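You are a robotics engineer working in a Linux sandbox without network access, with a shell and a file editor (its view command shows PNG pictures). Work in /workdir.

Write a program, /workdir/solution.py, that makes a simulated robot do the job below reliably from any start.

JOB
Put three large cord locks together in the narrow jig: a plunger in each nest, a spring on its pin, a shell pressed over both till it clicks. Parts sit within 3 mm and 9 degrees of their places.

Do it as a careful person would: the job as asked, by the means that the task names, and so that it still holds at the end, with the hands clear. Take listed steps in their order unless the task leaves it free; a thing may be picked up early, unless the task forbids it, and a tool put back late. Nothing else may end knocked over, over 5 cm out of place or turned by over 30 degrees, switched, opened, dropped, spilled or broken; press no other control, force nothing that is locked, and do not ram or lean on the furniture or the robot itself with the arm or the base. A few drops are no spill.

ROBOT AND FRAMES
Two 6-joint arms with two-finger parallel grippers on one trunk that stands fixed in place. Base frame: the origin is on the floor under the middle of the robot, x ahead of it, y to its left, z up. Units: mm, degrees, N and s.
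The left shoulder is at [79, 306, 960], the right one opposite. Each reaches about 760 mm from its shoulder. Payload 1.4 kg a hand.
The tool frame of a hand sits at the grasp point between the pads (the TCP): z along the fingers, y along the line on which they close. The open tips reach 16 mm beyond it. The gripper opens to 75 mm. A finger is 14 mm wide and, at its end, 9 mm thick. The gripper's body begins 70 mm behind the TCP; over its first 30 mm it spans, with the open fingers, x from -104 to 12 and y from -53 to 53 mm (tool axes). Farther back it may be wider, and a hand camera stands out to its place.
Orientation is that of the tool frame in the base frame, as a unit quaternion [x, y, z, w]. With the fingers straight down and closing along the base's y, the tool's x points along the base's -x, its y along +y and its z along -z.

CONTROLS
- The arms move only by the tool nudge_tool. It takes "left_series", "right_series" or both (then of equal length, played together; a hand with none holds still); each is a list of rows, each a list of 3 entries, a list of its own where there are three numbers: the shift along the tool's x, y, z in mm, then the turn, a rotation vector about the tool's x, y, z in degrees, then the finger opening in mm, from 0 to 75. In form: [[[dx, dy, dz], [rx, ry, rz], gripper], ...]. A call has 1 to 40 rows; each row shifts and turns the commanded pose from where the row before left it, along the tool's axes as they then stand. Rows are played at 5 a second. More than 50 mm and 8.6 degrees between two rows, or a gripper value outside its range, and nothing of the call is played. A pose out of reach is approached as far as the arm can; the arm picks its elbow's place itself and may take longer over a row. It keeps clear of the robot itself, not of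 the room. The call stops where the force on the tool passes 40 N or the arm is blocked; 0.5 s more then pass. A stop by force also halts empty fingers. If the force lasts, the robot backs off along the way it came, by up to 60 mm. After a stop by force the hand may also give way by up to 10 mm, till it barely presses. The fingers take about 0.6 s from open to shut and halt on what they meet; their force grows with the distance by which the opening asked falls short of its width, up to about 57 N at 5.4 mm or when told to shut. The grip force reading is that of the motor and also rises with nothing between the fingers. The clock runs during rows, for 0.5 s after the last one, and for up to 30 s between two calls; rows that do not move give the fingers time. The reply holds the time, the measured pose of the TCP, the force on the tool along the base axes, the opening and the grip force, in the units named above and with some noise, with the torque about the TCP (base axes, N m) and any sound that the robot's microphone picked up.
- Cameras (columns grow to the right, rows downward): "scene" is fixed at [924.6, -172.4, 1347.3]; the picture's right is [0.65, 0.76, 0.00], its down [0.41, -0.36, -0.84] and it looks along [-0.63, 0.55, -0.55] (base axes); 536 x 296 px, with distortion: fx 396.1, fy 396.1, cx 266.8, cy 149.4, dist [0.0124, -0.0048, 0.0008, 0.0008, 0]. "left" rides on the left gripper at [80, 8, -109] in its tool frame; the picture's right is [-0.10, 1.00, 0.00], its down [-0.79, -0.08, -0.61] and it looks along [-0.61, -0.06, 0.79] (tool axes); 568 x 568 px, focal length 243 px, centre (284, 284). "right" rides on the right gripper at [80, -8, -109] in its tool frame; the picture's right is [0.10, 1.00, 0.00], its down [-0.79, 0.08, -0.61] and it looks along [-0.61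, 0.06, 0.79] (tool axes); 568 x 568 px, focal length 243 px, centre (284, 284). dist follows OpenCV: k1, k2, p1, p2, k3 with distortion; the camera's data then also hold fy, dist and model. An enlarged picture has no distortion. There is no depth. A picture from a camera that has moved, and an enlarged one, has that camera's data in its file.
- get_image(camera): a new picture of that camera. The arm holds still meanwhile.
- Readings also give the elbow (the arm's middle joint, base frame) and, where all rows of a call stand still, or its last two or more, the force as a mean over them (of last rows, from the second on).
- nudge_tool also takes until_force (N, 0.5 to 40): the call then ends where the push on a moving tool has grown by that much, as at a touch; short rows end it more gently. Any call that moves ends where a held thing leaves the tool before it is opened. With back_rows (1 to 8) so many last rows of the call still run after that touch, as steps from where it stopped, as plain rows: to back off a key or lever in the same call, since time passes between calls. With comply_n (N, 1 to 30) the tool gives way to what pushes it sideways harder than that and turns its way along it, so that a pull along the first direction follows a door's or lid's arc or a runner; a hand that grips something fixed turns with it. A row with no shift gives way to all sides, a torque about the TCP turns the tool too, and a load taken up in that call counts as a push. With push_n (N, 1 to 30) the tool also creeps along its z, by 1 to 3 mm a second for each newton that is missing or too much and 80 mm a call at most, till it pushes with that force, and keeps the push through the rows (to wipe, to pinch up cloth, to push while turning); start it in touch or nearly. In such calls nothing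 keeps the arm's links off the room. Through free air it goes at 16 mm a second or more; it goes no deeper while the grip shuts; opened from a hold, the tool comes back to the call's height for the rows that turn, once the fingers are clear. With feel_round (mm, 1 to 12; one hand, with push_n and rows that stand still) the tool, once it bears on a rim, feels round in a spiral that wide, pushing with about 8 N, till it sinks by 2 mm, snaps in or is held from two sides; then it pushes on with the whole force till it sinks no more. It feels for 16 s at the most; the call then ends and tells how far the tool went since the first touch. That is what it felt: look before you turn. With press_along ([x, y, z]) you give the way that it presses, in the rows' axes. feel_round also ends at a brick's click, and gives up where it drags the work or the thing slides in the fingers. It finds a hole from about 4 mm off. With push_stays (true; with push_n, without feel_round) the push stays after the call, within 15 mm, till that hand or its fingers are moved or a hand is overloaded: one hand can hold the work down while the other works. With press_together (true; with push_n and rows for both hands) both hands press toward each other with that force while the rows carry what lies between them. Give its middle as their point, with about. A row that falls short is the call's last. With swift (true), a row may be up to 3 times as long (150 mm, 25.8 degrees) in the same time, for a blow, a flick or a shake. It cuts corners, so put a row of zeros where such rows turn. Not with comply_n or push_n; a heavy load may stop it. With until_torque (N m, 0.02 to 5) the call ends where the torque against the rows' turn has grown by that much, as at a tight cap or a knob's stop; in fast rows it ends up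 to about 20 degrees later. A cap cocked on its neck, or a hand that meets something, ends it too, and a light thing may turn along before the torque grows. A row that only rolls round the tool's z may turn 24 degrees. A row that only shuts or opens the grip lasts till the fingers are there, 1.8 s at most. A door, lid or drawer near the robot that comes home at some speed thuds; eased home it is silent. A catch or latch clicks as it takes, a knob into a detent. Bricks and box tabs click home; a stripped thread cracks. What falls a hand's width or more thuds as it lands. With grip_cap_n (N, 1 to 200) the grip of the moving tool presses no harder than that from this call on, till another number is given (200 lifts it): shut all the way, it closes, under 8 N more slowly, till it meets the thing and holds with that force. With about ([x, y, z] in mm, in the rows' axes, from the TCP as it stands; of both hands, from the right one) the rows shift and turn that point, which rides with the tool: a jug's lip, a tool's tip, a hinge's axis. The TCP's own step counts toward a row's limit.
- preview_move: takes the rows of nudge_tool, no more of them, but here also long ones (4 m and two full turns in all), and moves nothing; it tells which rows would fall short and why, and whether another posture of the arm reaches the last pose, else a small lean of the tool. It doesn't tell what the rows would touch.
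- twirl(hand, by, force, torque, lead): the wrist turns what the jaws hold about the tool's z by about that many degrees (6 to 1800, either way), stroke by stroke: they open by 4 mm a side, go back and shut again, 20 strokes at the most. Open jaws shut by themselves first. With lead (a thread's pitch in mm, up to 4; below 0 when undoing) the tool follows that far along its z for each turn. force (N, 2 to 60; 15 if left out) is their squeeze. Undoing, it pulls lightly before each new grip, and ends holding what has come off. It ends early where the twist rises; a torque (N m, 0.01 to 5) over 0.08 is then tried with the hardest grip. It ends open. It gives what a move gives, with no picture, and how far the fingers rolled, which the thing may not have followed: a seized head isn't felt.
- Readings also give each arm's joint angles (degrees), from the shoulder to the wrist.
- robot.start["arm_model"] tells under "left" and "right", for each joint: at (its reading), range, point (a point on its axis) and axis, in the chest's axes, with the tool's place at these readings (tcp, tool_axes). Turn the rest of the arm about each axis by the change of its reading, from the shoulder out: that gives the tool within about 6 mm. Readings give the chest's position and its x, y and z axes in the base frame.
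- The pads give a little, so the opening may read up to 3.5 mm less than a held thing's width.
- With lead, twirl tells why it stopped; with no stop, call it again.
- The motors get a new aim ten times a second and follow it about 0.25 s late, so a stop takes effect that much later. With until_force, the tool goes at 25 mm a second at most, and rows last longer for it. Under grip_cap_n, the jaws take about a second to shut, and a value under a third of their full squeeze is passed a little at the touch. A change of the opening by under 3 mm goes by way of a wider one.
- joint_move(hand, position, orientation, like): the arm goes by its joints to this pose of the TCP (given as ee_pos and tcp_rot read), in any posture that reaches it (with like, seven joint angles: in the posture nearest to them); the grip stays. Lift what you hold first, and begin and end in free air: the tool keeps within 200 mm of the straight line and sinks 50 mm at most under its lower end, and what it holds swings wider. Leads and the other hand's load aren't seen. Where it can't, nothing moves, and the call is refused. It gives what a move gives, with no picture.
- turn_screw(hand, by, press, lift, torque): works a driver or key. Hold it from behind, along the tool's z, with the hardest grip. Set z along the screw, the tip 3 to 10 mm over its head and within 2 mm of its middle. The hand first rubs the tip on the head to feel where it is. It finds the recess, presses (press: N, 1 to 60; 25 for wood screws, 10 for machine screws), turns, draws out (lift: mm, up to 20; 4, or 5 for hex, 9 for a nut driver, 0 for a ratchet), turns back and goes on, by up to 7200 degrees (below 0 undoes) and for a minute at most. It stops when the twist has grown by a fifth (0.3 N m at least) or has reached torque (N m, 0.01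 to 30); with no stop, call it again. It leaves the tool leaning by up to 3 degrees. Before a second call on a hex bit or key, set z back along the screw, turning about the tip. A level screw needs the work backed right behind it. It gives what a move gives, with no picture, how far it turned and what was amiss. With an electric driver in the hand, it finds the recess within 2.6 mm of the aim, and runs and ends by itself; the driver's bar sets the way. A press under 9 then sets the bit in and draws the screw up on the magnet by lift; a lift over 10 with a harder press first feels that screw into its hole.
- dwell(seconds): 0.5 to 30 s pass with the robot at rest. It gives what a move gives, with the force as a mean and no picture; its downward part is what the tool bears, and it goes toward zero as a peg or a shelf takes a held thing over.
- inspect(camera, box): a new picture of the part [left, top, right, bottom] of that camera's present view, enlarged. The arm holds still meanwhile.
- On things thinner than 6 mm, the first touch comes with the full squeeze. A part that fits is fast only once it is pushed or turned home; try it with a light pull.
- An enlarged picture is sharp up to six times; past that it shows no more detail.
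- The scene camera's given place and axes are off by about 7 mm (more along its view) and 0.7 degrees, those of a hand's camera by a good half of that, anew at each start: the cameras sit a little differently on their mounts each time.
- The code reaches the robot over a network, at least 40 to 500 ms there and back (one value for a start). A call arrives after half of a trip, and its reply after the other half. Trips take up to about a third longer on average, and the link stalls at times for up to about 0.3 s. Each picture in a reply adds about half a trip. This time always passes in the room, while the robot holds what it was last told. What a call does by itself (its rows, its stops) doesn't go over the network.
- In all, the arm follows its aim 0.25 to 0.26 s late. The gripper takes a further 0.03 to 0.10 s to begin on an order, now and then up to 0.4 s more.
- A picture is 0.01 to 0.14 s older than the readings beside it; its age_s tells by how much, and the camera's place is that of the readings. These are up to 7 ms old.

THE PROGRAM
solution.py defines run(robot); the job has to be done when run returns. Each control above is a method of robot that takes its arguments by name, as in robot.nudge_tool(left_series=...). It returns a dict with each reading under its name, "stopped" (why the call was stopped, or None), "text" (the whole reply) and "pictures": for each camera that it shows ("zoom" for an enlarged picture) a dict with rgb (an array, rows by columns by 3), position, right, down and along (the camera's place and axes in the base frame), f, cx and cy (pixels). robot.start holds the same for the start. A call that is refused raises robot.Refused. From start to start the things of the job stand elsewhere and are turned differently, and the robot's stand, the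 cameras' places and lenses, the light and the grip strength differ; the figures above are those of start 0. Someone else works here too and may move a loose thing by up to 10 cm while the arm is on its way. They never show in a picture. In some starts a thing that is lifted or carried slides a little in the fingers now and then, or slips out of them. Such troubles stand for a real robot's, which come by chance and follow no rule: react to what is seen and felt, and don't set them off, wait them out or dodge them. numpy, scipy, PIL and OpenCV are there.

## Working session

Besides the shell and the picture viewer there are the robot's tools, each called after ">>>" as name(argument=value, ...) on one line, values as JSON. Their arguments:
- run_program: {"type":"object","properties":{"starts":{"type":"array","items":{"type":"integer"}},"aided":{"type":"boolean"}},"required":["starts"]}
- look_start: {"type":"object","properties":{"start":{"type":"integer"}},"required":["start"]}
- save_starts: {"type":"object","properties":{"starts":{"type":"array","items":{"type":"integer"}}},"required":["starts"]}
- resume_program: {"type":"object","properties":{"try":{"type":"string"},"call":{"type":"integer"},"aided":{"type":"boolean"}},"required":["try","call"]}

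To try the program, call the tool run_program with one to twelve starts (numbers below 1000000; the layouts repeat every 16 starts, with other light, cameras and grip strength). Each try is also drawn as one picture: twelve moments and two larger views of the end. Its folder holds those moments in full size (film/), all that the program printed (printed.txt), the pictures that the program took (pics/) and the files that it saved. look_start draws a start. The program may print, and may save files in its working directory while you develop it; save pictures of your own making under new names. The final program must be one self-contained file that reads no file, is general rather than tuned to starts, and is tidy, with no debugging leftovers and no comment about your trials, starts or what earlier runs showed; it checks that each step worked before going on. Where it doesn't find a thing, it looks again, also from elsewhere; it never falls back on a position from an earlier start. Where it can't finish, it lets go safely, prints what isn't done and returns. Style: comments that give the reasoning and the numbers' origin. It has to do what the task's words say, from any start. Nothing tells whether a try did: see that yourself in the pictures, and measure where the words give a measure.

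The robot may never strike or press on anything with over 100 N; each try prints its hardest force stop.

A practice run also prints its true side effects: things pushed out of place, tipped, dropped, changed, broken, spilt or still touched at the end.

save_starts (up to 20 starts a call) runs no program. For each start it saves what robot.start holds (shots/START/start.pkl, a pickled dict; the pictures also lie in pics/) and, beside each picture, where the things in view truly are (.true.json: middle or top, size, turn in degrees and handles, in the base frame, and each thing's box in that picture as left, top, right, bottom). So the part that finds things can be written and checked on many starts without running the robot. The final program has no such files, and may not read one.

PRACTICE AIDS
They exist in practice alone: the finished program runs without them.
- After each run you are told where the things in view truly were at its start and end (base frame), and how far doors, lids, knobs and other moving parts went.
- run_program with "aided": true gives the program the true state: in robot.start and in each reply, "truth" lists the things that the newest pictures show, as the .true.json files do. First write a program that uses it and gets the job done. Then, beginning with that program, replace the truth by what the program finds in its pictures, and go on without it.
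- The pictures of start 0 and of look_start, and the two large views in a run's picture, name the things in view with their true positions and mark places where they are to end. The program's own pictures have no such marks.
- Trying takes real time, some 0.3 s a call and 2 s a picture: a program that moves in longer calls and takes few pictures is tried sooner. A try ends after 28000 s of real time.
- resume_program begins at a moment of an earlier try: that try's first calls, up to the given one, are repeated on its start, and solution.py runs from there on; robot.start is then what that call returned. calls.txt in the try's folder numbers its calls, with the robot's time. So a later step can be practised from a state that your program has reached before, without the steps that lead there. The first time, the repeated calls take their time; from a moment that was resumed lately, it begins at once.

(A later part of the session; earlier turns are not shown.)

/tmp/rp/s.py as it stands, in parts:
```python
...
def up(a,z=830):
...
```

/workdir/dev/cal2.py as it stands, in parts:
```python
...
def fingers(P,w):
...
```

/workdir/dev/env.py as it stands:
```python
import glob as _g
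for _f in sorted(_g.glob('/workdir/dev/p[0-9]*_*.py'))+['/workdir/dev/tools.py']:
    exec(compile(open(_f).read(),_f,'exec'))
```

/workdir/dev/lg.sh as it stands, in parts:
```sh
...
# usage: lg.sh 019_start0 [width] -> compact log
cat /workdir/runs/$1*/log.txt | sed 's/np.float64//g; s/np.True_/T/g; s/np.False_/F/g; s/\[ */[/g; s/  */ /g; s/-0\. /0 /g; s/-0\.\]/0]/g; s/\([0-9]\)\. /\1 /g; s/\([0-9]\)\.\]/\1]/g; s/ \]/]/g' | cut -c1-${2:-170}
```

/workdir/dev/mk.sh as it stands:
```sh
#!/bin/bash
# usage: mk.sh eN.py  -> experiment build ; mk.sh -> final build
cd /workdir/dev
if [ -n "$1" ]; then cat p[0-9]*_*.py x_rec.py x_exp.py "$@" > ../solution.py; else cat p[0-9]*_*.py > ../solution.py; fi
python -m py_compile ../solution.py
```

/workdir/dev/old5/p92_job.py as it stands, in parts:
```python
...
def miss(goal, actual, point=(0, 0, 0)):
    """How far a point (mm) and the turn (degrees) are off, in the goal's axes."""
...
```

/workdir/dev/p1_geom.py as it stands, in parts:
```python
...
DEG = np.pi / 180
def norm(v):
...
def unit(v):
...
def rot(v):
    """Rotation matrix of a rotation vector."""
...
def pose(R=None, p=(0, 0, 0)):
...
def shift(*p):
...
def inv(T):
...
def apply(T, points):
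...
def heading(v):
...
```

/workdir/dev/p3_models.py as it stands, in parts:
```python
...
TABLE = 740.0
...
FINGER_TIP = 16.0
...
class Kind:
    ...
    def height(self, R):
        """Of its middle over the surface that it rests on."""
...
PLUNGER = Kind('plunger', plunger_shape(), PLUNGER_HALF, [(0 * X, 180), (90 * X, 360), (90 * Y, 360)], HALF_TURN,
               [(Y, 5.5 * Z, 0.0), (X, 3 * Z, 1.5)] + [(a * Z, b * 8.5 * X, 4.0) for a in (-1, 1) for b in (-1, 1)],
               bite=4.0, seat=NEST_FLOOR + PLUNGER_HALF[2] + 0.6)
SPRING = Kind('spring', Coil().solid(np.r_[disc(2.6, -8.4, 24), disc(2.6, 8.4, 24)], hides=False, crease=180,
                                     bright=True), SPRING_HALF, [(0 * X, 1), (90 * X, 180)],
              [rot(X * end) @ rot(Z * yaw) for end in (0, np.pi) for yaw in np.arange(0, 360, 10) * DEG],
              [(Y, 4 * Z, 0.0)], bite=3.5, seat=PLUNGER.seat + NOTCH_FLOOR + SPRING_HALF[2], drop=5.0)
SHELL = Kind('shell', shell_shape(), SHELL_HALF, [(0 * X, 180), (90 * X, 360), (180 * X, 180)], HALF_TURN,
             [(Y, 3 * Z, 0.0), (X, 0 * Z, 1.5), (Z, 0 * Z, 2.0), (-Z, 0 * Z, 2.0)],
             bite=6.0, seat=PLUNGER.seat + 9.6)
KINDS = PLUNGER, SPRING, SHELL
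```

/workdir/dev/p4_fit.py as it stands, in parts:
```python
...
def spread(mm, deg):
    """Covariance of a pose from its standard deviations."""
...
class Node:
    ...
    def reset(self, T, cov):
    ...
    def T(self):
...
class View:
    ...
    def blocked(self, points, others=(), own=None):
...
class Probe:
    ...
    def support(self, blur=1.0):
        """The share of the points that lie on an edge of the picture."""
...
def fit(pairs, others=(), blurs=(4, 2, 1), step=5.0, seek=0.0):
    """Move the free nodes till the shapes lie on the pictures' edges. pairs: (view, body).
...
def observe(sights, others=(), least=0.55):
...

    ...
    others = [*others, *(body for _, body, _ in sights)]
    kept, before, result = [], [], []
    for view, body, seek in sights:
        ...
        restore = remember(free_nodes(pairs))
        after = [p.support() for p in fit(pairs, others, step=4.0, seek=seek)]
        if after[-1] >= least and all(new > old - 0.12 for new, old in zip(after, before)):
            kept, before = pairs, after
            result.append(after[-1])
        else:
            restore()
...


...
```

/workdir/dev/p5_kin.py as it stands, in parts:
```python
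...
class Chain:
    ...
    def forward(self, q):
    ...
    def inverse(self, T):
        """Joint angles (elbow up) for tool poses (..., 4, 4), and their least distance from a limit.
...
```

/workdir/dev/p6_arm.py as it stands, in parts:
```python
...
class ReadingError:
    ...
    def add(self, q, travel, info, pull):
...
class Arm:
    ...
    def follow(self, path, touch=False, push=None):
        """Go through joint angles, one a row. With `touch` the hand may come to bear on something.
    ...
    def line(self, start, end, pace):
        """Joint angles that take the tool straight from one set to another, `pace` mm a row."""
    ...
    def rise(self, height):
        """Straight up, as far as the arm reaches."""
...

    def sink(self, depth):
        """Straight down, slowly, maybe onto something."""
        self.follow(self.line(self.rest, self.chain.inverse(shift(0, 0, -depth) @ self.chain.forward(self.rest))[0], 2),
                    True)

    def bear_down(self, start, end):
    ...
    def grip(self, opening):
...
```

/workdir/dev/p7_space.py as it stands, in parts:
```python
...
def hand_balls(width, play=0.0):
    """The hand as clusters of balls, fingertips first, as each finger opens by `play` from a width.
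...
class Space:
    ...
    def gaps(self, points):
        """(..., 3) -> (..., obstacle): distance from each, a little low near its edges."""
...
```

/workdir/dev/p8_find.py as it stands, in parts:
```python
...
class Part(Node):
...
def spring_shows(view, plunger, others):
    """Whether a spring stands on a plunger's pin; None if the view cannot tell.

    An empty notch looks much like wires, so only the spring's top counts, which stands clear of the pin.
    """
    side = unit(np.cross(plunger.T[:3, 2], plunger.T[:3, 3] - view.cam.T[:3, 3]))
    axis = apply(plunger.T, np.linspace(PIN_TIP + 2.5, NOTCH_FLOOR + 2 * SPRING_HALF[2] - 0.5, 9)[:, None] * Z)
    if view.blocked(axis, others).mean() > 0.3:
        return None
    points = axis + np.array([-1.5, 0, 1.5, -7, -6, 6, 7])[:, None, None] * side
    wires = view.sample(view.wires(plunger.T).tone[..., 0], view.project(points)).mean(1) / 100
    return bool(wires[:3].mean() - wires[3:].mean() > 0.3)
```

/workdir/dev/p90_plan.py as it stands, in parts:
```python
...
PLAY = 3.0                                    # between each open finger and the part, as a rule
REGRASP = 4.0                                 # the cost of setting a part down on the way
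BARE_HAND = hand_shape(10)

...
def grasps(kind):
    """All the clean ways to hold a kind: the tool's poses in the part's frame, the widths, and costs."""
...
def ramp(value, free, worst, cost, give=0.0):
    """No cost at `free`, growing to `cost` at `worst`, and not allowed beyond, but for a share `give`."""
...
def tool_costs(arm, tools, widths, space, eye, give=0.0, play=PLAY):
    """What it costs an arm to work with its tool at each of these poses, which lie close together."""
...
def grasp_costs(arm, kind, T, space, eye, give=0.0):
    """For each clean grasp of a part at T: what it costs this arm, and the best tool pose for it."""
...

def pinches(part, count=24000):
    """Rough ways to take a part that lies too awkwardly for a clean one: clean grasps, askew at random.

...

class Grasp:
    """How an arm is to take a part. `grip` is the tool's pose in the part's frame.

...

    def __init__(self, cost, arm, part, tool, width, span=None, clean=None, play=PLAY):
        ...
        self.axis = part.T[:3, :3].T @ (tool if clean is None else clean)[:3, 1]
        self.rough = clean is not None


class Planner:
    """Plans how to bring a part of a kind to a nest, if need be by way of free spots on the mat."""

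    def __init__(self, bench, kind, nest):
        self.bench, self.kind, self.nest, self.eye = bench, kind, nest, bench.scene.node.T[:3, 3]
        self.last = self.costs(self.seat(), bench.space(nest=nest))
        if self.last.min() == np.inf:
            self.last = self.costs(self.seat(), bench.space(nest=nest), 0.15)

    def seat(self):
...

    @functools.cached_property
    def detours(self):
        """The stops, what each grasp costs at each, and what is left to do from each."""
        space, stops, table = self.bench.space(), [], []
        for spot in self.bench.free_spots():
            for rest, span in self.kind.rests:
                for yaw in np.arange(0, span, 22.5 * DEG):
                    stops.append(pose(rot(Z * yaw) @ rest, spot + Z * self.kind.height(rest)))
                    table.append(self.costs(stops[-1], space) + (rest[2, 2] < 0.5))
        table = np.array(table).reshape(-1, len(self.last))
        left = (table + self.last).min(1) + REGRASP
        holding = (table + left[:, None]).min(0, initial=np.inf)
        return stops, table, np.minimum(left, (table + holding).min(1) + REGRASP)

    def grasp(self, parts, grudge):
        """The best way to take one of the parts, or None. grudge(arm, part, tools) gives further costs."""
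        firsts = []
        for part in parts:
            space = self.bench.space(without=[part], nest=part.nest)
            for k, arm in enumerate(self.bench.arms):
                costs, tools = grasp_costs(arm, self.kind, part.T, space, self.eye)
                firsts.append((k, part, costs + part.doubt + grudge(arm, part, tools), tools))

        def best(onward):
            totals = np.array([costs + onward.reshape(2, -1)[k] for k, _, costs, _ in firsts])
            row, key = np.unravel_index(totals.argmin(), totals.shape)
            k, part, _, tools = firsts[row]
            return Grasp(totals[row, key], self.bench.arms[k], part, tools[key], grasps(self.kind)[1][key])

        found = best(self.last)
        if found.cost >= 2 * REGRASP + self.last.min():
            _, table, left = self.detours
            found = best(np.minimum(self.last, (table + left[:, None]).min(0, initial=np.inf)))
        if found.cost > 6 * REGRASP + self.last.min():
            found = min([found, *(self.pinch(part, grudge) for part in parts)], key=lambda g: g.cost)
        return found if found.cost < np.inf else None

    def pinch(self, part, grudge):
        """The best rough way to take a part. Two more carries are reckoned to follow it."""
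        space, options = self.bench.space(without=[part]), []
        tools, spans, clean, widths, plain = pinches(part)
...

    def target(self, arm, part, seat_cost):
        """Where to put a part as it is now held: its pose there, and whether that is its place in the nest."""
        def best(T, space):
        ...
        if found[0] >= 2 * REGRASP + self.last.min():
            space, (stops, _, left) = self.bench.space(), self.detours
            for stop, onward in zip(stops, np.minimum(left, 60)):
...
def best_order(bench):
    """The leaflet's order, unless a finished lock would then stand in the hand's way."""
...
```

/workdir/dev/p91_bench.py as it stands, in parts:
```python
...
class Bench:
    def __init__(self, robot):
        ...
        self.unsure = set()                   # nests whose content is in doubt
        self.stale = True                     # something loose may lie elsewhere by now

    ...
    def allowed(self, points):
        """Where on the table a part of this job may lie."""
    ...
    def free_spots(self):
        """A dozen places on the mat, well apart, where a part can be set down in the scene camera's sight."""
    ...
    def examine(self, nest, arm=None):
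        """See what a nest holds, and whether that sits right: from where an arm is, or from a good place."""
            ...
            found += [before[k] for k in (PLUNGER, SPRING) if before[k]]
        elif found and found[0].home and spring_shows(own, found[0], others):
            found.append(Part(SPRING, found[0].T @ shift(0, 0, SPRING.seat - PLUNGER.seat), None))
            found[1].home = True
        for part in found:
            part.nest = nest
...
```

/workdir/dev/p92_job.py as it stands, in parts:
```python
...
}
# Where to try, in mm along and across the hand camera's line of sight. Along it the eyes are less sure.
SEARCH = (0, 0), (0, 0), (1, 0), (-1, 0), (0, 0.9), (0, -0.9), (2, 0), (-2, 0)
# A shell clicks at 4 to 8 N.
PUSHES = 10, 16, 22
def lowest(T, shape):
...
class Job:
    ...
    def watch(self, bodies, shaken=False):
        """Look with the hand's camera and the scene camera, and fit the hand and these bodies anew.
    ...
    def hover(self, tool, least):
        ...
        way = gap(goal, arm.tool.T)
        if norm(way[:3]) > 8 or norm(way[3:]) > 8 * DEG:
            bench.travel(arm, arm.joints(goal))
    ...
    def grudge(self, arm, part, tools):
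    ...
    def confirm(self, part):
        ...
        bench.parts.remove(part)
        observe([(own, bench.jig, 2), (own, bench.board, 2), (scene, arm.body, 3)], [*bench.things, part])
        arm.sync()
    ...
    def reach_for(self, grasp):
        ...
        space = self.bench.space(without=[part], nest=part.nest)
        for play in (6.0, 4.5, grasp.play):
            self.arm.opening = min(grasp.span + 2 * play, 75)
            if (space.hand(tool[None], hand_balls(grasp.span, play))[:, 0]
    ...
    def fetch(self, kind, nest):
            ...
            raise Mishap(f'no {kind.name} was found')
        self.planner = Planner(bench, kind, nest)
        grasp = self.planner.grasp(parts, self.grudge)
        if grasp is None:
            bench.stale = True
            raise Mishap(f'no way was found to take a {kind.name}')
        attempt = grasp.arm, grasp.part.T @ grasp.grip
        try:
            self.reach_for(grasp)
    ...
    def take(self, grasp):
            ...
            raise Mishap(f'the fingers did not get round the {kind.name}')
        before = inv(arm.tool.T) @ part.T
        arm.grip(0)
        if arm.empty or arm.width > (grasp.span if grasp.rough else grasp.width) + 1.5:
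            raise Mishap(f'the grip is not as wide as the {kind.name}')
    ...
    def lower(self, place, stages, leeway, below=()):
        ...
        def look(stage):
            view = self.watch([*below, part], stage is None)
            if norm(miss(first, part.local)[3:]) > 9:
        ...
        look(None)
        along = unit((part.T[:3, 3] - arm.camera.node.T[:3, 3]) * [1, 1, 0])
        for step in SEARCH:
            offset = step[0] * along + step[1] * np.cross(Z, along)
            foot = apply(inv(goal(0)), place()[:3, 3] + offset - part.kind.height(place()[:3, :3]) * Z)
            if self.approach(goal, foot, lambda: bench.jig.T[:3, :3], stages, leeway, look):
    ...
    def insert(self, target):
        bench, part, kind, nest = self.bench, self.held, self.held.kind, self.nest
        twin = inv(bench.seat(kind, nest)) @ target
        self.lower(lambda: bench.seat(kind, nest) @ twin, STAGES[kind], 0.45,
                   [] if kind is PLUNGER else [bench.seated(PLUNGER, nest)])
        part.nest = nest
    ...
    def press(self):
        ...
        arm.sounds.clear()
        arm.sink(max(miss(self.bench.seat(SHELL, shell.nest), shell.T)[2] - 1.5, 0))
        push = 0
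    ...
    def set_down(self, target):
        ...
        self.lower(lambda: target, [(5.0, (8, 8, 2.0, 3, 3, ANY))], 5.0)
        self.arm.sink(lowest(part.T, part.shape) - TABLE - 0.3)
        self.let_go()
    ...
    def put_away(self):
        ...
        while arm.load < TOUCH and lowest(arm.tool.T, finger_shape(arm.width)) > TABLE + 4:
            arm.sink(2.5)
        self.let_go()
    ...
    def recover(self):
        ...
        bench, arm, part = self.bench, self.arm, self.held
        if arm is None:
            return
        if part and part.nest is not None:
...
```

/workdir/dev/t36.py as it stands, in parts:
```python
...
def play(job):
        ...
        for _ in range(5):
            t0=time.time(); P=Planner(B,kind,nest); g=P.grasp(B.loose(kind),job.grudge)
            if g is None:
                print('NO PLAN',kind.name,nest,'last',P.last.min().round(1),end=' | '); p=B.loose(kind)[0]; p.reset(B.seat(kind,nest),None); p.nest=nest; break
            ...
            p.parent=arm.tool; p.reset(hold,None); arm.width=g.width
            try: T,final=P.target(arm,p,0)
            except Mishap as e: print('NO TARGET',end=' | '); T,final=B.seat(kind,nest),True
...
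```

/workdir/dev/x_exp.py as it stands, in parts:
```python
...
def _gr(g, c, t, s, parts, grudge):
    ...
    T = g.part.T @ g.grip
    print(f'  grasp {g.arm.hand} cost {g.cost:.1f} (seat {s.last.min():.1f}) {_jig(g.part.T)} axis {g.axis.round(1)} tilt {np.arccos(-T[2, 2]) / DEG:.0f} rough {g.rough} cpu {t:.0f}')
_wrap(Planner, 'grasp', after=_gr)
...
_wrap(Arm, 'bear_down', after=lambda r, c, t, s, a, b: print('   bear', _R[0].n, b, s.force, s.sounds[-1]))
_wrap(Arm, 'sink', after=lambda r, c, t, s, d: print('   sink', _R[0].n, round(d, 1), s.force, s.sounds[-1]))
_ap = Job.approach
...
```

```bash
cd /workdir/dev; cp -r ../dev /tmp/dev_ctx8_start 2>/dev/null; python - <<'EOF'
def sub(f,a,b,n=1):
    s=open(f).read(); assert s.count(a)>=1,(f,a); open(f,'w').write(s.replace(a,b) if n==0 else s.replace(a,b,n))
# --- models: more grips on the plunger
sub('p3_models.py',"""               [(Y, 5.5 * Z, 0.0), (X, 3 * Z, 1.5)] + [(a * Z, b * 8.5 * X, 4.0) for a in (-1, 1) for b in (-1, 1)],
""","""               [(Y, 5.5 * Z, 0.0), (X, 3 * Z, 1.5)] + [(Y, 7.5 * Z + a * 8 * X, 1.5) for a in (-1, 1)]
               + [(a * Z, b * 8.5 * X, 4.0) for a in (-1, 1) for b in (-1, 1)],
""")
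# --- observe
sub('p4_fit.py',"""        after = [p.support() for p in fit(pairs, others, step=4.0, seek=seek)]
        if after[-1] >= least and all(new > old - 0.12 for new, old in zip(after, before)):
            kept, before = pairs, after
            result.append(after[-1])
""","""        probes = fit(pairs, others, step=4.0, seek=seek)
        after, proof = [p.support() for p in probes], sum(p.n * (p.support() - least) for p in probes)
        # It must not spoil the earlier fits, unless it outweighs them.
        if after[-1] >= least and (proof > most or all(new > old - 0.12 for new, old in zip(after, before))):
            kept, before, most = pairs, after, proof
            result.append(after[-1])
""")
sub('p4_fit.py',"kept, before, result = [], [], []","kept, before, most, result = [], [], 0.0, []")
# --- planner
s=open('p90_plan.py').read()
a=s.index('def pinches('); b=s.index('class Grasp:')
s=s[:a]+'''def pinches(part, random, count=4000):
    """Rough ways to take a part that lies too awkwardly for a clean one: clean grasps, askew at random.

    The closing pads square the part up, or at least hold it well enough to bring it into the open.
    Returns the tool's poses, the widths to clear, the clean grasps' poses and numbers, and costs.
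    """
    kind = part.kind
    keys, widths, plain = grasps(kind)
    clean = (part.T @ kind.twins)[:, None] @ keys
    twin, key = np.nonzero((np.abs(clean[..., 2, 1]) < 0.15) & (clean[..., 2, 2] < -0.3))
    chosen = random.integers(len(key), size=count)
    clean, key, reach = clean[twin, key][chosen], key[chosen], max(0.5 * kind.half[0], 4.5)
    lean, yaw, slide, lift = random.uniform(-1, 1, (4, count)) * [[0.55], [0.8], [reach], [3]]
    lean *= random.random(count) < 0.6
    level = unit(np.cross(clean[:, :3, 1], Z))
    R = (Rotation.from_rotvec(yaw[:, None] * Z) * Rotation.from_rotvec(lean[:, None] * level)).as_matrix()
    tools = clean.copy()
    tools[:, :3, :3] = R @ clean[:, :3, :3]
    tools[:, :3, 3] += ((clean - tools)[:, :3, 2] * (FINGER_TIP - 3) + slide[:, None] * level
                        + np.maximum(lift, 0)[:, None] * Z)
    # Centre the fingers on the part, and see how much of it comes between the pads.
    corners = part.shape.corners
    bulk = np.concatenate([corners * [a, 1, b] if kind is not SPRING else corners * [1, 1, a * (2 * b - 1)]
                           for a in (0.2, 0.5, 0.75, 1) for b in (0.2, 0.6, 1)])
    bulk = apply(part.T, bulk[random.choice(len(bulk), 300)])
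    local = (bulk - tools[:, None, :3, 3]) @ tools[:, :3, :3]
    low, high = local[..., 1].min(1), local[..., 1].max(1)
    tools[:, :3, 3] += tools[:, :3, 1] * ((low + high) / 2)[:, None]
    between = (np.abs(local[..., 0]) < 5) & (local[..., 2] < FINGER_TIP - 1)
    caught = np.where(between, local[..., 1], -99).max(1) - np.where(between, local[..., 1], 99).min(1)
    good = (caught > 0.9 * widths[key]) & (between.mean(1) > 0.04)
    # Pads that meet a broad side askew may not square it up. A standing spring is round.
    askew = lean ** 2 + yaw ** 2 * (kind is not SPRING or abs(part.T[2, 2]) < 0.5)
    costs = plain[key] + askew * (6 + widths[key] / 2) + 0.4 * np.maximum(lift, 0) + (slide / reach) ** 2
    return tools[good], np.ceil(high - low)[good], clean[good], key[good], costs[good]


'''+s[b:]
a=s.index('    @functools.cached_property\n    def detours'); b=s.index('    def target(')
s=s[:a]+'''    @functools.cached_property
    def detours(self):
        """The stops, what is left to do from each, and what is left to do once the part is held by each grasp."""
        space, stops, table = self.bench.space(), [], []
        for spot in self.bench.free_spots():
            for rest, span in self.kind.rests:
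                for yaw in np.arange(0, span * (rest[2, 2] > -0.5), 22.5 * DEG):
                    stops.append(pose(rot(Z * yaw) @ rest, spot + Z * self.kind.height(rest)))
                    table.append(self.costs(stops[-1], space) + (rest[2, 2] < 0.5))
        table, onward = np.array(table).reshape(-1, len(self.last)), self.last
        for _ in range(4):
            left = (table + onward).min(1) + REGRASP
            onward = np.minimum(self.last, (table + left[:, None]).min(0, initial=np.inf))
        return stops, left, onward

    def grasp(self, parts, grudge):
        """The best way to take one of the parts, or None. grudge(arm, part, tools) gives further costs."""
        firsts = []
        for part in parts:
            space = self.bench.space(without=[part], nest=part.nest)
            for k, arm in enumerate(self.bench.arms):
                costs, tools = grasp_costs(arm, self.kind, part.T, space, self.eye)
                firsts.append((k, part, costs + part.doubt + grudge(arm, part, tools), tools))

        def best(onward):
            totals = np.array([costs + onward.reshape(2, -1)[k] for k, _, costs, _ in firsts])
            row, key = np.unravel_index(totals.argmin(), totals.shape)
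            k, part, _, tools = firsts[row]
            return Grasp(totals[row, key], self.bench.arms[k], part, tools[key], grasps(self.kind)[1][key])

        found = best(self.last)
        if found.cost >= 2 * REGRASP + self.last.min():
            found = best(self.detours[2])
        if found.cost > 7 * REGRASP + self.last.min():
            found = min([found, *(g for part in parts for g in self.pinch(part, grudge))], key=lambda g: g.cost)
        return found if found.cost < np.inf else None

    def pinch(self, part, grudge):
        """Yields the best rough ways to take a part, out of some batches."""
        space, random = self.bench.space(without=[part]), np.random.default_rng(0)
        for _ in range(8):
            tools, spans, clean, keys, plain = pinches(part, random)
            for arm, onward in zip(self.bench.arms, self.detours[2].reshape(2, -1)):
                for play, cost in ((PLAY, 3 * REGRASP), (1.5, 4 * REGRASP)):
                    costs = (plain + cost + part.doubt + grudge(arm, part, tools) + onward[keys]
                             + tool_costs(arm, tools, spans, space, self.eye, 0.1, play))
                    k = costs.argmin()
                    yield Grasp(costs[k], arm, part, tools[k], grasps(part.kind)[1][keys[k]], spans[k], clean[k], play)

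'''+s[b:]
s=s.replace("space, (stops, _, left) = self.bench.space(), self.detours","space, (stops, left, _) = self.bench.space(), self.detours")
open('p90_plan.py','w').write(s)
# --- job
sub('p92_job.py',"""# Where to try, in mm along and across the hand camera's line of sight. Along it the eyes are less sure.
SEARCH = (0, 0), (0, 0), (1, 0), (-1, 0), (0, 0.9), (0, -0.9), (2, 0), (-2, 0)
""","""# Where to try, in mm along and across the jig. A spring finds its pin from 1.3 mm off; a shell finds
# its plunger from 0.9 mm across and 2.5 mm along.
SEARCH = (0, 0), (0, 0), (0, 0.8), (0, -0.8), (-1.2, 0), (1.2, 0), (0, 1.5), (0, -1.5)
""")
sub('p92_job.py',"""        along = unit((part.T[:3, 3] - arm.camera.node.T[:3, 3]) * [1, 1, 0])
        for step in SEARCH:
            offset = step[0] * along + step[1] * np.cross(Z, along)
""","""        for step in SEARCH:
            offset = bench.jig.T[:3, :2] @ step
""")
sub('p92_job.py',"view = self.watch([*below, part], stage is None)","view = self.watch([part] if stage else [*below, part], stage is None)")
sub('p92_job.py',"(scene, arm.body, 3)], [*bench.things, part])","(scene, arm.body, 8)], [*bench.things, part])")
sub('p92_job.py',"if norm(way[:3]) > 8 or norm(way[3:]) > 8 * DEG:","if norm(way[:2]) > 10 or not -10 < way[2] < 15 or norm(way[3:]) > 10 * DEG:")
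sub('p92_job.py',"""        twin = inv(bench.seat(kind, nest)) @ target
""","""        twin = inv(bench.seat(kind, nest)) @ target
        bench.served.add((kind, nest))
""")
sub('p91_bench.py',"""        self.stale = True  ""","""        self.served = set()                   # the kinds and nests for which a part has been brought
        self.stale = True  """)
sub('p91_bench.py',"""        if arm is None:
            # Heights show""","""        placed = arm is None
        if placed:
            # Heights show""")
sub('p91_bench.py',"""        elif found and found[0].home and spring_shows(own, found[0], others):
            found.append(Part(SPRING, found[0].T @ shift(0, 0, SPRING.seat - PLUNGER.seat), None))
            found[1].home = True
""","""        elif found and found[0].home and (SPRING, nest) in self.served:
            shows = spring_shows(own, found[0], others)
            if shows is None and not placed:
                return self.examine(nest)
            if shows or shows is None and before[SPRING]:
                found.append(Part(SPRING, found[0].T @ shift(0, 0, SPRING.seat - PLUNGER.seat), None))
                found[1].home = True
""")
sub('p8_find.py',"""    An empty notch looks much like wires, so only the spring's top counts, which stands clear of the pin.
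    \"\"\"
    side = unit(np.cross(plunger.T[:3, 2], plunger.T[:3, 3] - view.cam.T[:3, 3]))
""","""    An empty notch looks much like wires, so only the spring's top counts. That stands clear of
    the notch in a view from 38 degrees off the plumb line or more.
    \"\"\"
    side = np.cross(plunger.T[:3, 2], unit(plunger.T[:3, 3] - view.cam.T[:3, 3]))
""")
sub('p8_find.py',"""    if view.blocked(axis, others).mean() > 0.3:
        return None
    points = axis + np.array([-1.5, 0, 1.5, -7, -6, 6, 7])[:, None, None] * side
""","""    if view.blocked(axis, others).mean() > 0.3 or norm(side) < np.sin(38 * DEG):
        return None
    points = axis + np.array([-1.5, 0, 1.5, -7, -6, 6, 7])[:, None, None] * unit(side)
""")
EOF
(OMP_NUM_THREADS=1 timeout 570 python t36.py 1 2 4 5 6 7 > /tmp/pa.txt 2>&1 &) ; OMP_NUM_THREADS=1 timeout 570 python t36.py 9 10 11 12 14 15 > /tmp/pb.txt 2>&1; cat /tmp/pa.txt /tmp/pb.txt
```

```text
1: l0p0h0l1l2p1p2h1h2 [1s] pl0:ly 33/33 c0 | sp0:ly 18/18 c0 | sh0:ly 24/24 c1 | pl1:ly 33/33 c2 | pl2:ly 36/36 c2 | sp1:ly 24/24 c0 | sp2R:lx 45/37 c28 [11s] | sh1:ly 30/30 c1 | sh2:ly 36/36 c6 | 
2: l0p0h0l1l2p1p2h1h2 [1s] pl0:ly 36/36 c0 | sp0:ly 18/18 c0 | sh0:ly 21/21 c1 | pl1:ly 18/18 c2 | pl2:lx 36/36 c6 | sp1:lx 30/30 c0 | sp2*R:lx 19/7 c24 [13s] | sp2:lx 24/24 c0 | sh1:ly 30/30 c1 | sh2:ly 36/36 c2 | 
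4: l0p0h0l1l2p1p2h1h2 [1s] pl0:ly 27/27 c2 | sp0:lx 27/27 c0 | sh0:ly 27/27 c3 | pl1*:rx 39/39 c10 [19s] | pl1:ly 39/39 c1 | NO PLAN plunger 2 last inf | sp1:ly 42/42 c1 | sp2:ry 51/51 c6 | sh1:ly 51/51 c4 | sh2:rx 51/51 c11 | 
5: l2p2h2l1p1h1l0p0h0 [1s] pl2:ly 51/51 c7 | sp2:lx 51/51 c3 | sh2*:ry 45/45 c12 [9s] | sh2:ly 54/54 c7 | pl1:ly 39/39 c1 | sp1:ly 39/39 c3 | sh1*:ly 18/18 c6 [10s] | sh1:ly 42/42 c2 | pl0R:ly 30/30 c18 [21s] | NO PLAN spring 0 last 0.0 | sh0:lx 42/42 c6 | 
6: l2p2h2l1p1h1l0p0h0 [1s] pl2:ly 51/51 c4 | sp2:ly 48/48 c1 | sh2:rx 39/39 c6 | pl1:ly 33/33 c2 | sp1:ly 33/33 c0 | sh1*:ry 33/33 c8 [11s] | sh1:ly 33/33 c1 | pl0*:ry 30/30 c6 [23s] | pl0:ly 18/18 c0 | sp0:ly 18/18 c4 | sh0:lx 45/45 c16 [9s] | 
9: l0p0h0l1l2p1p2h1h2 [1s] pl0:ly 21/21 c0 | sp0:ly 18/18 c0 | sh0:ly 45/45 c3 | pl1:ly 27/27 c2 | pl2*:lx 36/54 c19 [17s] | pl2:ly 39/39 c2 | sp1:lx 27/27 c0 | sp2:ly 39/39 c1 | sh1:lx 39/39 c6 | sh2*R:lz 42/42 c44 [11s] | sh2*:lx 54/36 c14 [6s] | sh2:ly 42/42 c3 | 
10: l2p2h2l1p1h1l0p0h0 [1s] pl2:ly 48/48 c4 | sp2:rx 48/48 c2 | sh2:rx 42/42 c6 | pl1:ly 33/33 c1 | sp1:lx 33/33 c0 | sh1:rx 33/33 c6 | pl0:rx 30/30 c7 | sp0:rx 42/42 c3 | sh0*:lz 15/15 c21 [8s] | sh0:lx 48/42 c9 [8s] | 
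11: l0p0h0l1l2p1p2h1h2 [1s] pl0:ly 27/27 c4 | sp0:ly 9/9 c1 | sh0:ly 30/30 c4 | pl1:ly 24/24 c4 | pl2:lx 18/18 c5 | sp1:ly 18/18 c2 | sp2:lx 15/15 c2 | sh1:ly 33/33 c6 | sh2*R:lx 33/33 c36 [11s] | sh2:lx 48/42 c10 | 
12: l0p0h0l1l2p1p2h1h2 [1s] pl0:lx 27/27 c5 | sp0:lx 30/30 c0 | sh0:lx 27/27 c5 | pl1:lx 33/33 c7 | pl2*:ly 54/54 c18 [22s] | pl2:lx 42/42 c6 | sp1:ly 36/36 c0 | sp2:lx 42/42 c1 | sh1:lx 33/33 c8 | sh2*:lx 21/21 c23 [9s] | sh2:lx 36/54 c10 | 
14: l0p0h0l1l2p1p2h1h2 [1s] pl0:ly 24/24 c0 | sp0:ly 18/18 c0 | sh0:ly 27/27 c1 | pl1*:ly 18/18 c12 [18s] | pl1:ly 48/42 c4 | pl2R:ly 34/30 c17 [22s] | sp1:lx 18/18 c0 | sp2:lx 36/36 c4 | sh1:ly 30/30 c1 | sh2:ly 24/24 c3 | 
15: l2p2h2l1p1h1l0p0h0 [1s] pl2:ly 48/48 c2 | sp2:lx 48/48 c2 | sh2:ly 48/48 c3 | pl1:ly 33/33 c0 | sp1:ry 45/45 c1 | sh1:ly 30/30 c2 | pl0*R:ry 49/45 c24 [24s] | pl0:ly 30/30 c0 | sp0:ry 42/42 c6 | sh0:rx 36/36 c8 | 
```

```bash
cd /workdir/dev; cat > t74.py <<'EOF'
from t36 import *
np.set_printoptions(precision=1,suppress=True,linewidth=200)
for k in range(16):
    job=world(k); B=job.bench; order=best_order(B); loose=list(B.parts); out=[]
    for i,(kind,nest) in enumerate(order):
        placed=[]
        for kk,n in order[:i]:
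            p=Part(kk,B.seat(kk,n),None); p.nest=n; placed.append(p)
        def last(parts):
            B.parts=placed+parts; return Planner(B,kind,nest).last.min()
        a,b=last([]),last(loose)
        s=f'{kind.name[:2]}{nest} {a:.0f}'
        if b>a+3: s+=f'->{b:.0f} '+str([(p.kind.name[:2],apply(inv(B.jig.T),p.T[:3,3])[:2].round().tolist(),round(last([p]),1)) for p in loose if last([p])>a+2])
        out.append(s)
    print(k,' | '.join(out),flush=True)
EOF
OMP_NUM_THREADS=1 timeout 570 python t74.py | sed 's/np.float64//g'
```

```text
0 pl0 0 | sp0 0 | sh0 1 | pl1 0 | pl2 0 | sp1 0 | sp2 0 | sh1 1 | sh2 1
1 pl0 0 | sp0 0 | sh0 1 | pl1 0 | pl2 0 | sp1 0 | sp2 0 | sh1 1 | sh2 2
2 pl0 0 | sp0 0 | sh0 1 | pl1 0 | pl2 0 | sp1 0 | sp2 0 | sh1 1 | sh2 1
3 pl0 0 | sp0 0 | sh0 1 | pl1 0 | pl2 0 | sp1 0 | sp2 0 | sh1 1 | sh2 2
4 pl0 0 | sp0 0 | sh0 1 | pl1 0 | pl2 6->inf [('sp', [88.0, -163.0], (inf))] | sp1 0 | sp2 1 | sh1 2 | sh2 5
5 pl2 5 | sp2 1 | sh2 6 | pl1 0 | sp1 0 | sh1 2 | pl0 0 | sp0 0 | sh0 1
6 pl2 1 | sp2 1 | sh2 2 | pl1 0 | sp1 0 | sh1 1 | pl0 0 | sp0 0 | sh0 1
7 pl0 1 | sp0 0 | sh0 2 | pl1 0 | pl2 0 | sp1 0 | sp2 0 | sh1 2 | sh2 1
8 pl0 0 | sp0 0 | sh0 1 | pl1 0 | pl2 0 | sp1 0 | sp2 0 | sh1 1 | sh2 1
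9 pl0 0 | sp0 0 | sh0 1 | pl1 0 | pl2 2 | sp1 0 | sp2 0 | sh1 1 | sh2 2
10 pl2 1 | sp2 1 | sh2 2 | pl1 0 | sp1 0 | sh1 1 | pl0 0 | sp0 0 | sh0 1
11 pl0 2 | sp0 1 | sh0 3 | pl1 2 | pl2 2 | sp1 1 | sp2 1 | sh1 3 | sh2 3
12 pl0 4 | sp0 0 | sh0 4 | pl1 4 | pl2 4 | sp1 0 | sp2 0 | sh1 4 | sh2 4
13 pl0 0 | sp0 0 | sh0 1 | pl1 0 | pl2 0 | sp1 0 | sp2 0 | sh1 1 | sh2 1
14 pl0 0 | sp0 0 | sh0 1 | pl1 0 | pl2 0 | sp1 0 | sp2 0 | sh1 1 | sh2 1
15 pl2 1 | sp2 1 | sh2 2 | pl1 0 | sp1 0 | sh1 1 | pl0 0 | sp0 0 | sh0 1
```

```bash
cd /workdir/dev; python - <<'EOF'
def sub(f,a,b,n=1):
    s=open(f).read(); assert s.count(a)>=1,(f,a); open(f,'w').write(s.replace(a,b) if n==0 else s.replace(a,b,n))
sub('p90_plan.py','''        self.rough = clean is not None
''','''        self.rough = clean is not None
        self.stroke = None                    # if set, the shut fingers only push the part so far
''')
sub('p90_plan.py','''    def __init__(self, bench, kind, nest):
        self.bench, self.kind, self.nest, self.eye = bench, kind, nest, bench.scene.node.T[:3, 3]
        self.last = self.costs(self.seat(), bench.space(nest=nest))
        if self.last.min() == np.inf:
            self.last = self.costs(self.seat(), bench.space(nest=nest), 0.15)
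''','''    def __init__(self, bench, kind, nest, without=()):
        self.bench, self.kind, self.nest, self.eye = bench, kind, nest, bench.scene.node.T[:3, 3]
        self.last = self.costs(self.seat(), bench.space(without, nest))
        if self.last.min() == np.inf:
            self.last = self.costs(self.seat(), bench.space(without, nest), 0.15)

    def blocker(self):
        """The loose part that stands in the hand's way to the nest, if there is one."""
        loose = [p for p in self.bench.parts if p.nest is None]

        def cost(kept):
            return Planner(self.bench, self.kind, self.nest, [p for p in loose if p is not kept]).last.min()

        return max(loose, key=cost) if self.last.min() > cost(None) + 3 * REGRASP else None
''')
sub('p90_plan.py','''        return found if found.cost < np.inf else None
''','''        if found.cost > 15 * REGRASP + self.last.min():
            found = min([found, *(g for part in parts for g in self.shove(part, grudge))], key=lambda g: g.cost)
        return found if found.cost < np.inf else None
''')
sub('p90_plan.py','''    def target(self, arm, part, seat_cost):
''','''    def shove(self, part, grudge, count=4000):
        """Yields for each arm the best of some random ways to push a part into the open, with shut fingers."""
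        bench, random, middle = self.bench, np.random.default_rng(0), part.T[:3, 3]
        around, without = bench.space(), bench.space(without=[part])
        for arm in bench.arms:
            yaw, tilt, side, swerve, far, length = random.uniform(
                [-1, 0, 0, -0.4, 6, 25], [1, 1, 2 * np.pi, 0.4, 18 + part.kind.half.max(), 60], (count, 6)).T
            tools = np.tile(np.eye(4), (count, 1, 1))
            tools[:, :3, :3] = Rotation.from_euler('ZY', np.c_[heading(middle - arm.chain.points[0]) + yaw,
                                                               np.pi - tilt]).as_matrix()
            start, way = (np.c_[np.cos(a), np.sin(a), 0 * a] for a in (side, side + swerve))
            tips = hand_balls(0)[0][0]
            tools[:, :3, 3] = middle - far[:, None] * start - FINGER_TIP * tools[:, :3, 2]
            tools[:, 2, 3] = middle[2] - part.kind.height(part.T[:3, :3]) + 1.2 - (tools[:, 2, :3] @ tips.T).min(1)
            costs = 15 * REGRASP + self.last.min() + part.doubt + grudge(arm, part, tools) + (far * swerve / 4) ** 2
            costs += tool_costs(arm, tools, 0, around, self.eye, 0.0, 0.5)
            for share in (0.25, 0.5, 0.75, 1):
                moved, ahead = tools.copy(), middle + share * length[:, None] * way
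                moved[:, :3, 3] += share * (length + far - 8)[:, None] * way
                room = without.gaps(ahead)[:, 1:].min(1)
                costs += tool_costs(arm, moved, 0, without, self.eye, 0.1, 0.5) / 4 + ramp(room, 6, 1, 2)
            # It should end clear of all, and nearer to the arm.
            costs += ramp(room, 30, 4, 12) + np.where(bench.allowed(ahead), 0, np.inf) + ramp(
                np.linalg.norm((ahead - arm.chain.points[0])[:, :2], axis=1), 500, 700, 8)
            k = costs.argmin()
            grasp = Grasp(costs[k], arm, part, tools[k], 0, play=0.5)
            grasp.stroke = (length + far - 8)[k] * way[k]
            yield grasp

    def target(self, arm, part, seat_cost):
''')
sub('p92_job.py','''        self.planner = Planner(bench, kind, nest)
        grasp = self.planner.grasp(parts, self.grudge)
''','''        self.planner = Planner(bench, kind, nest)
        if not part and self.planner.last.min() > 3 * REGRASP and (blocker := self.planner.blocker()):
            # This one is taken first, if only to be set down elsewhere.
            parts, kind = [blocker], blocker.kind
            self.planner = Planner(bench, kind, nest, parts)
        grasp = self.planner.grasp(parts, self.grudge)
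''')
sub('p92_job.py','''        for play in (6.0, 4.5, grasp.play):
''','''        for play in (6.0, 4.5, grasp.play) if grasp.stroke is None else [grasp.play]:
''')
sub('p92_job.py','''        before = inv(arm.tool.T) @ part.T
        arm.grip(0)
''','''        if grasp.stroke is not None:
            self.bench.stale = True
            arm.slide(grasp.stroke, 3)
            arm.slide(-4 * unit(grasp.stroke), 3)
            arm.rise(depth + 12)
            return
        before = inv(arm.tool.T) @ part.T
        arm.grip(0)
''')
sub('p6_arm.py','''    def sink(self, depth):
        """Straight down, slowly, maybe onto something."""
        self.follow(self.line(self.rest, self.chain.inverse(shift(0, 0, -depth) @ self.chain.forward(self.rest))[0], 2),
                    True)
''','''    def slide(self, way, pace=2.0):
        """Move straight and slowly by a shift, maybe against something."""
        end = self.chain.inverse(shift(way) @ self.chain.forward(self.rest))[0]
        self.follow(self.line(self.rest, end, pace), True)
''')
sub('p92_job.py',"arm.sink(max(miss(self.bench.seat(SHELL, shell.nest), shell.T)[2] - 1.5, 0))","arm.slide(-Z * max(miss(self.bench.seat(SHELL, shell.nest), shell.T)[2] - 1.5, 0))")
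sub('p92_job.py',"self.arm.sink(lowest(part.T, part.shape) - TABLE - 0.3)","self.arm.slide(-Z * (lowest(part.T, part.shape) - TABLE - 0.3))")
sub('p92_job.py',"arm.sink(2.5)","arm.slide(-2.5 * Z)")
sub('x_exp.py',"_wrap(Arm, 'sink', after=lambda r, c, t, s, d: print('   sink', _R[0].n, round(d, 1), s.force, s.sounds[-1]))","_wrap(Arm, 'slide', after=lambda r, c, t, s, d, p=0: print('   slide', _R[0].n, d.round(1), s.force, s.sounds[-1]))")
sub('x_exp.py',"rough {g.rough} cpu","rough {g.rough} stroke {g.stroke} cpu")
s=open('t36.py').read()
s=s.replace("t0=time.time(); P=Planner(B,kind,nest); g=P.grasp(B.loose(kind),job.grudge)\n","""t0=time.time(); P=Planner(B,kind,nest); parts=B.loose(kind); bl=P.blocker() if P.last.min()>3*REGRASP else None
            if bl: parts=[bl]; P=Planner(B,bl.kind,nest,parts); print('BLOCKER',bl.kind.name,end=' ')
            g=P.grasp(parts,job.grudge)
            if g and g.stroke is not None:
                p=g.part; Ti=inv(B.jig.T); tool=p.T@g.grip; print('SHOVE',g.arm.hand,f'c{g.cost:.0f} tilt {tilt(tool):.0f}','tip',(Ti[:3,:3]@(apply(tool,16*Z)-p.T[:3,3])).round(1),'stroke',(Ti[:3,:3]@g.stroke).round(),f'[{time.time()-t0:.0f}s]',end=' | '); p.reset(shift(g.stroke-6*unit(g.stroke))@p.T,spread(1,1)); continue
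""").replace("P.target(arm,p,0)","P.target(arm,p,0 if p.kind is kind else np.inf)")
open('t36.py','w').write(s)
EOF
(OMP_NUM_THREADS=1 timeout 570 python t36.py 4 7 > /tmp/pa.txt 2>&1 &) ; OMP_NUM_THREADS=1 timeout 570 python t36.py 5 3 > /tmp/pb.txt 2>&1; sleep 30; cat /tmp/pa.txt /tmp/pb.txt
```

```text
4: l0p0h0l1l2p1p2h1h2 [1s] pl0:ly 27/27 c2 | sp0:lx 27/27 c0 | sh0:ly 27/27 c3 | pl1*:rx 39/39 c10 [21s] | pl1:ly 39/39 c1 | BLOCKER spring pl2*:ry 51/51 c6 [13s] | pl2*R:ly 31/26 c31 [25s] | pl2:rx 51/51 c10 | sp1:ly 42/42 c1 | sp2:ly 54/54 c3 | sh1:ly 51/51 c4 | sh2:rx 51/51 c11 | 
7: l0p0h0l1l2p1p2h1h2 [1s] pl0:ry 45/45 c2 | sp0:rx 39/39 c1 | sh0:ry 48/48 c3 | pl1:ry 33/33 c2 | pl2*:rx 18/72 c20 [27s] | pl2:ry 27/27 c2 | sp1:rx 33/33 c1 | sp2:ry 24/24 c2 | sh1:ry 36/36 c4 | sh2:rx 48/48 c7 | 
5: l2p2h2l1p1h1l0p0h0 [1s] pl2:ly 51/51 c7 | sp2:lx 51/51 c3 | sh2*:ry 45/45 c12 [9s] | sh2:ly 54/54 c7 | pl1:ly 39/39 c1 | sp1:ly 39/39 c3 | sh1*:ly 18/18 c6 [10s] | sh1:ly 42/42 c2 | pl0R:ly 30/30 c18 [24s] | SHOVE right c89 tilt 51 tip [  6.4 -22.9   2.8] stroke [-0. 57. -0.] [13s] | NO PLAN spring 0 last 0.0 | sh0:lx 42/42 c6 | 
3: l0p0h0l1l2p1p2h1h2 [1s] pl0:rx 33/33 c5 | sp0:lx 18/18 c0 | sh0:ly 24/24 c1 | pl1:rx 33/33 c5 | pl2*:ry 48/42 c11 [27s] | pl2:ly 36/36 c1 | sp1:ly 24/24 c0 | sp2:rx 42/42 c1 | sh1:ly 24/24 c3 | sh2:rx 39/39 c6 | 
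```

```bash
cd /workdir/dev; python - <<'EOF'
def sub(f,a,b,n=1):
    s=open(f).read(); assert s.count(a)>=1,(f,a); open(f,'w').write(s.replace(a,b) if n==0 else s.replace(a,b,n))
s=open('p90_plan.py').read()
a=s.index('    def shove('); b=s.index('    def target(')
s=s[:a]+'''    def drag(self, part, grudge, count=4000):
        """Yields for each arm the best of some random ways to draw a part into the open, with shut fingertips on it."""
        bench, random, tips = self.bench, np.random.default_rng(0), hand_balls(0)[0][0]
        space, top = bench.space(without=[part]), part.T[:3, 3] + Z * part.kind.height(part.T[:3, :3])
        for arm in bench.arms:
            yaw, tilt, aside, way = random.uniform([-1, 0, -6, 0], [1, 1, 6, 2 * np.pi], (count, 4)).T
            tools = np.tile(np.eye(4), (count, 1, 1))
            R = tools[:, :3, :3] = Rotation.from_euler(
                'ZY', np.c_[heading(top - arm.chain.points[0]) + yaw, np.pi - tilt]).as_matrix()
            contact = tips[(R[:, 2] @ tips.T).argmin(1)] * [1, 0, 1] + aside[:, None] * Y
            tools[:, :3, 3] = top - (R @ contact[..., None])[..., 0]
            strokes = DRAG * np.c_[np.cos(way), np.sin(way), 0 * way]
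            costs = 12 * REGRASP + self.last.min() + part.doubt + grudge(arm, part, tools) + (aside / 4) ** 2
            for share in (0, 0.5, 1):
                moved = tools + share * strokes[..., None].repeat(4, 2).take(range(4), 1, mode='clip') * 0
                moved[:, :3, 3] += share * strokes
                costs += tool_costs(arm, moved, 0, space, self.eye, 0.1, 0.5)
            # It should end clear of all, and nearer to the arm.
            ends = part.T[:3, 3] + strokes
            costs += (ramp(space.gaps(ends)[:, 1:].min(1), 35, 8, 12) + np.where(bench.allowed(ends), 0, np.inf)
                      + ramp(np.linalg.norm((ends - arm.chain.points[0])[:, :2], axis=1), 500, 700, 8))
            k = costs.argmin()
            grasp = Grasp(costs[k], arm, part, tools[k], 0, play=0.5)
            grasp.stroke = strokes[k]
            yield grasp

'''.replace("tools + share * strokes[..., None].repeat(4, 2).take(range(4), 1, mode='clip') * 0","tools.copy()")+s[b:]
s=s.replace("self.shove(part, grudge)","self.drag(part, grudge)").replace("if set, the shut fingers only push the part so far","if set, the shut fingers only drag the part so far")
s=s.replace("BARE_HAND =","DRAG = 28.0                                   # the soft arm lags by up to 8 mm of this\nBARE_HAND =",1)
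open('p90_plan.py','w').write(s)
sub('p92_job.py','''            arm.slide(grasp.stroke, 3)
            arm.slide(-4 * unit(grasp.stroke), 3)
            arm.rise(depth + 12)
''','''            # A millimetre too deep makes 3 to 4 N.
            arm.slide(Z * (goal(0)[2, 3] - arm.tool.T[2, 3] - 1))
            arm.slide(grasp.stroke)
            arm.rise(20)
''')
EOF
sed -i 's/g.stroke-6\*unit(g.stroke)/g.stroke*0.4/' t36.py
cat > t75.py <<'EOF'
from t36 import *
import t36
job=world(5); B=job.bench
B.parts=[p for p in B.parts if p.T[2,2]<0.5]
t36.best_order=lambda B:[(SPRING,0)]
play(job)
EOF
OMP_NUM_THREADS=1 timeout 570 python t75.py
```

```text
p0 [0s] SHOVE right c62 tilt 42 tip [ 5.2 -1.3  6.4] stroke [ 22. -17.   0.] [15s] | sp0*:rx 42/42 c21 [10s] | sp0:lx 39/51 c5 | 
```

```bash
cd /workdir/dev; cat > e25.py <<'EOF'
class _Enough(BaseException): pass
def limited(job, seconds, setbacks):
    real = Job.advance
    def adv(s):
        if _R[0].t > seconds or sum(s.setbacks.values()) > setbacks: print('LIMIT'); raise _Enough()
        return real(s)
    Job.advance = adv
    try: job.work()
    except _Enough: pass
    job.finish()
    import resource
    print('END', _R[0].n, _R[0].t); _b.print('calls', _R[0].n, 'time', _R[0].t, 'setbacks', dict(job.setbacks), 'MB', resource.getrusage(0).ru_maxrss // 1024, 'cpu', round(_time.process_time()))
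def run(robot, old=None):
    job = begin(robot, old); B = job.bench
    job.advance(); job.advance(); job.order = [(k, 2) for k in KINDS]; spare = []
    for kind in KINDS:
        def hard(p): return 1000 * (p.T[2, 2] < 0.5) + 500 * (_jig(p.T)[1] > 20 and abs(_jig(p.T)[0]) < 110) + min(norm((p.T[:3, 3] - a.chain.points[0])[:2]) for a in B.arms)
        ps = sorted(B.loose(kind), key=hard); spare += [p.T[:3, 3] for p in ps[:-1]]
    real = Bench.loose
    Bench.loose = lambda s, kind: [p for p in real(s, kind) if all(norm(p.T[:3, 3] - x) > 8 for x in spare)] or real(s, kind)
    limited(job, 750, 8)
EOF
./mk.sh e25.py
```

```text
(no output)
```

>>> run_program(starts=[6,5])

```text
start 6: the program ran to its end; ended at 812 s after 450 calls; force stops 0; side effects: none; picture: runs/027_start6/film.png
truly, at the start (base frame, mm): large lock plunger middle [645.0, -197.0, 752.0], turned 176.0 degrees; large lock plunger middle [421.0, -99.0, 761.0], turned 19.0 degrees; large lock plunger middle [429.0, 101.0, 752.0], turned -120.0 degrees; large lock shell middle [511.0, -143.0, 763.0], turned -151.0 degrees; large lock shell middle [488.0, 16.0, 746.0], turned -45.0 degrees; large lock shell middle [546.0, -28.0, 754.0], turned 73.0 degrees; leaflet middle [377.0, 483.0, 873.0], turned -45.0 degrees; buckle socket half middle [111.0, 282.0, 746.0], turned -40.0 degrees; lock parts board middle [488.0, -95.0, 756.0], turned -45.0 degrees; buckle socket half middle [176.0, 217.0, 746.0], turned -37.0 degrees; buckle socket half middle [241.0, 152.0, 746.0], turned -43.0 degrees; buckle prong half middle [176.0, 85.0, 746.0], turned -53.0 degrees; buckle prong half middle [111.0, 150.0, 746.0], turned -51.0 degrees
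truly, at the end (base frame, mm): large lock plunger middle [645.0, -197.0, 752.0], turned 176.0 degrees; large lock spring middle [360.0, -108.0, 743.0], turned -139.0 degrees; large lock plunger middle [421.0, -99.0, 761.0], turned 19.0 degrees; large lock spring middle [300.0, -117.0, 748.0], turned -51.0 degrees; large lock plunger middle [633.0, -46.0, 770.0], turned 135.0 degrees; large lock spring middle [409.0, -64.0, 757.0], turned 97.0 degrees; large lock shell middle [511.0, -143.0, 763.0], turned -151.0 degrees; large lock shell middle [488.0, 16.0, 746.0], turned -45.0 degrees; large lock shell middle [546.0, -28.0, 754.0], turned 73.0 degrees; leaflet middle [377.0, 483.0, 873.0], turned -45.0 degrees; buckle socket half middle [111.0, 282.0, 746.0], turned -40.0 degrees; buckle socket half middle [176.0, 217.0, 746.0], turned -37.0 degrees
truly, parts that move: first sideboard drawer slides from 0 (shut) to 300 (open) mm: 0 at the start, 0 to 0 on the way, 0 at the end; first sideboard door turns from 0 (shut) to 88 (open) degrees: 0 at the start, 0 to 0 on the way, 0 at the end
[33] Setback: the plunger does not lie where it was seen
[106] Setback: the spring does not lie where it was seen
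[129] Setback: the spring does not lie where it was seen
[220] Setback: the spring has turned in the fingers
[267] Setback: the spring has turned in the fingers
[329] Setback: the spring has turned in the fingers
[341] Setback: the spring is not where it should be
[401] Setback: the fingers did not get round the spring
[446] Setback: the fingers did not get round the spring
[450] Not done: the spring of nest 3.
[450] Not done: the shell of nest 3.
calls 450 time 812.1 setbacks {2: 9} MB 1794 cpu 434

start 5: the program ran to its end; ended at 815 s after 219 calls; force stops 0; side effects: none; picture: runs/027_start5/film.png
truly, at the start (base frame, mm): large lock plunger middle [422.0, 15.0, 752.0], turned -127.0 degrees; large lock plunger middle [437.0, -49.0, 752.0], turned -170.0 degrees; large lock plunger middle [564.0, 52.0, 761.0], turned -53.0 degrees; large lock shell middle [515.0, -166.0, 754.0], turned -119.0 degrees; large lock shell middle [557.0, -192.0, 754.0], turned 111.0 degrees; large lock shell middle [414.0, 72.0, 754.0], turned -75.0 degrees; buckle prong half middle [247.0, 155.0, 746.0], turned -53.0 degrees; buckle socket half middle [312.0, 223.0, 746.0], turned -43.0 degrees; buckle prong half middle [181.0, 220.0, 746.0], turned -51.0 degrees; buckle socket half middle [247.0, 288.0, 746.0], turned -37.0 degrees; buckle socket half middle [182.0, 353.0, 746.0], turned -40.0 degrees; lock parts board middle [587.0, -15.0, 756.0], turned -41.0 degrees
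truly, at the end (base frame, mm): large lock plunger middle [422.0, 15.0, 752.0], turned -127.0 degrees; large lock plunger middle [437.0, -49.0, 752.0], turned -170.0 degrees; large lock spring middle [455.0, 53.0, 748.0], turned -23.0 degrees; large lock plunger middle [564.0, 52.0, 761.0], turned -53.0 degrees; large lock shell middle [515.0, -166.0, 754.0], turned -119.0 degrees; large lock shell middle [557.0, -192.0, 754.0], turned 111.0 degrees; large lock shell middle [414.0, 72.0, 754.0], turned -75.0 degrees; buckle socket half middle [117.0, 418.0, 746.0], turned -36.0 degrees; leaflet middle [448.0, 554.0, 873.0], turned -45.0 degrees; buckle socket half middle [182.0, 353.0, 746.0], turned -40.0 degrees; buckle socket half middle [247.0, 288.0, 746.0], turned -37.0 degrees; buckle prong half middle [115.0, 286.0, 746.0], turned -45.0 degrees; buckle prong half middle [181.0, 220.0, 746.0], turned -51.0 degrees; buckle socket half middle [312.0, 223.0, 746.0], turned -43.0 degrees
[36] Setback: the plunger does not lie where it was seen
[131] Setback: no way was found to take a plunger
[219] Not done: the plunger of nest 3.
[219] Not done: the spring of nest 3.
[219] Not done: the shell of nest 3.
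calls 219 time 815.1 setbacks {2: 2} MB 2198 cpu 833
```

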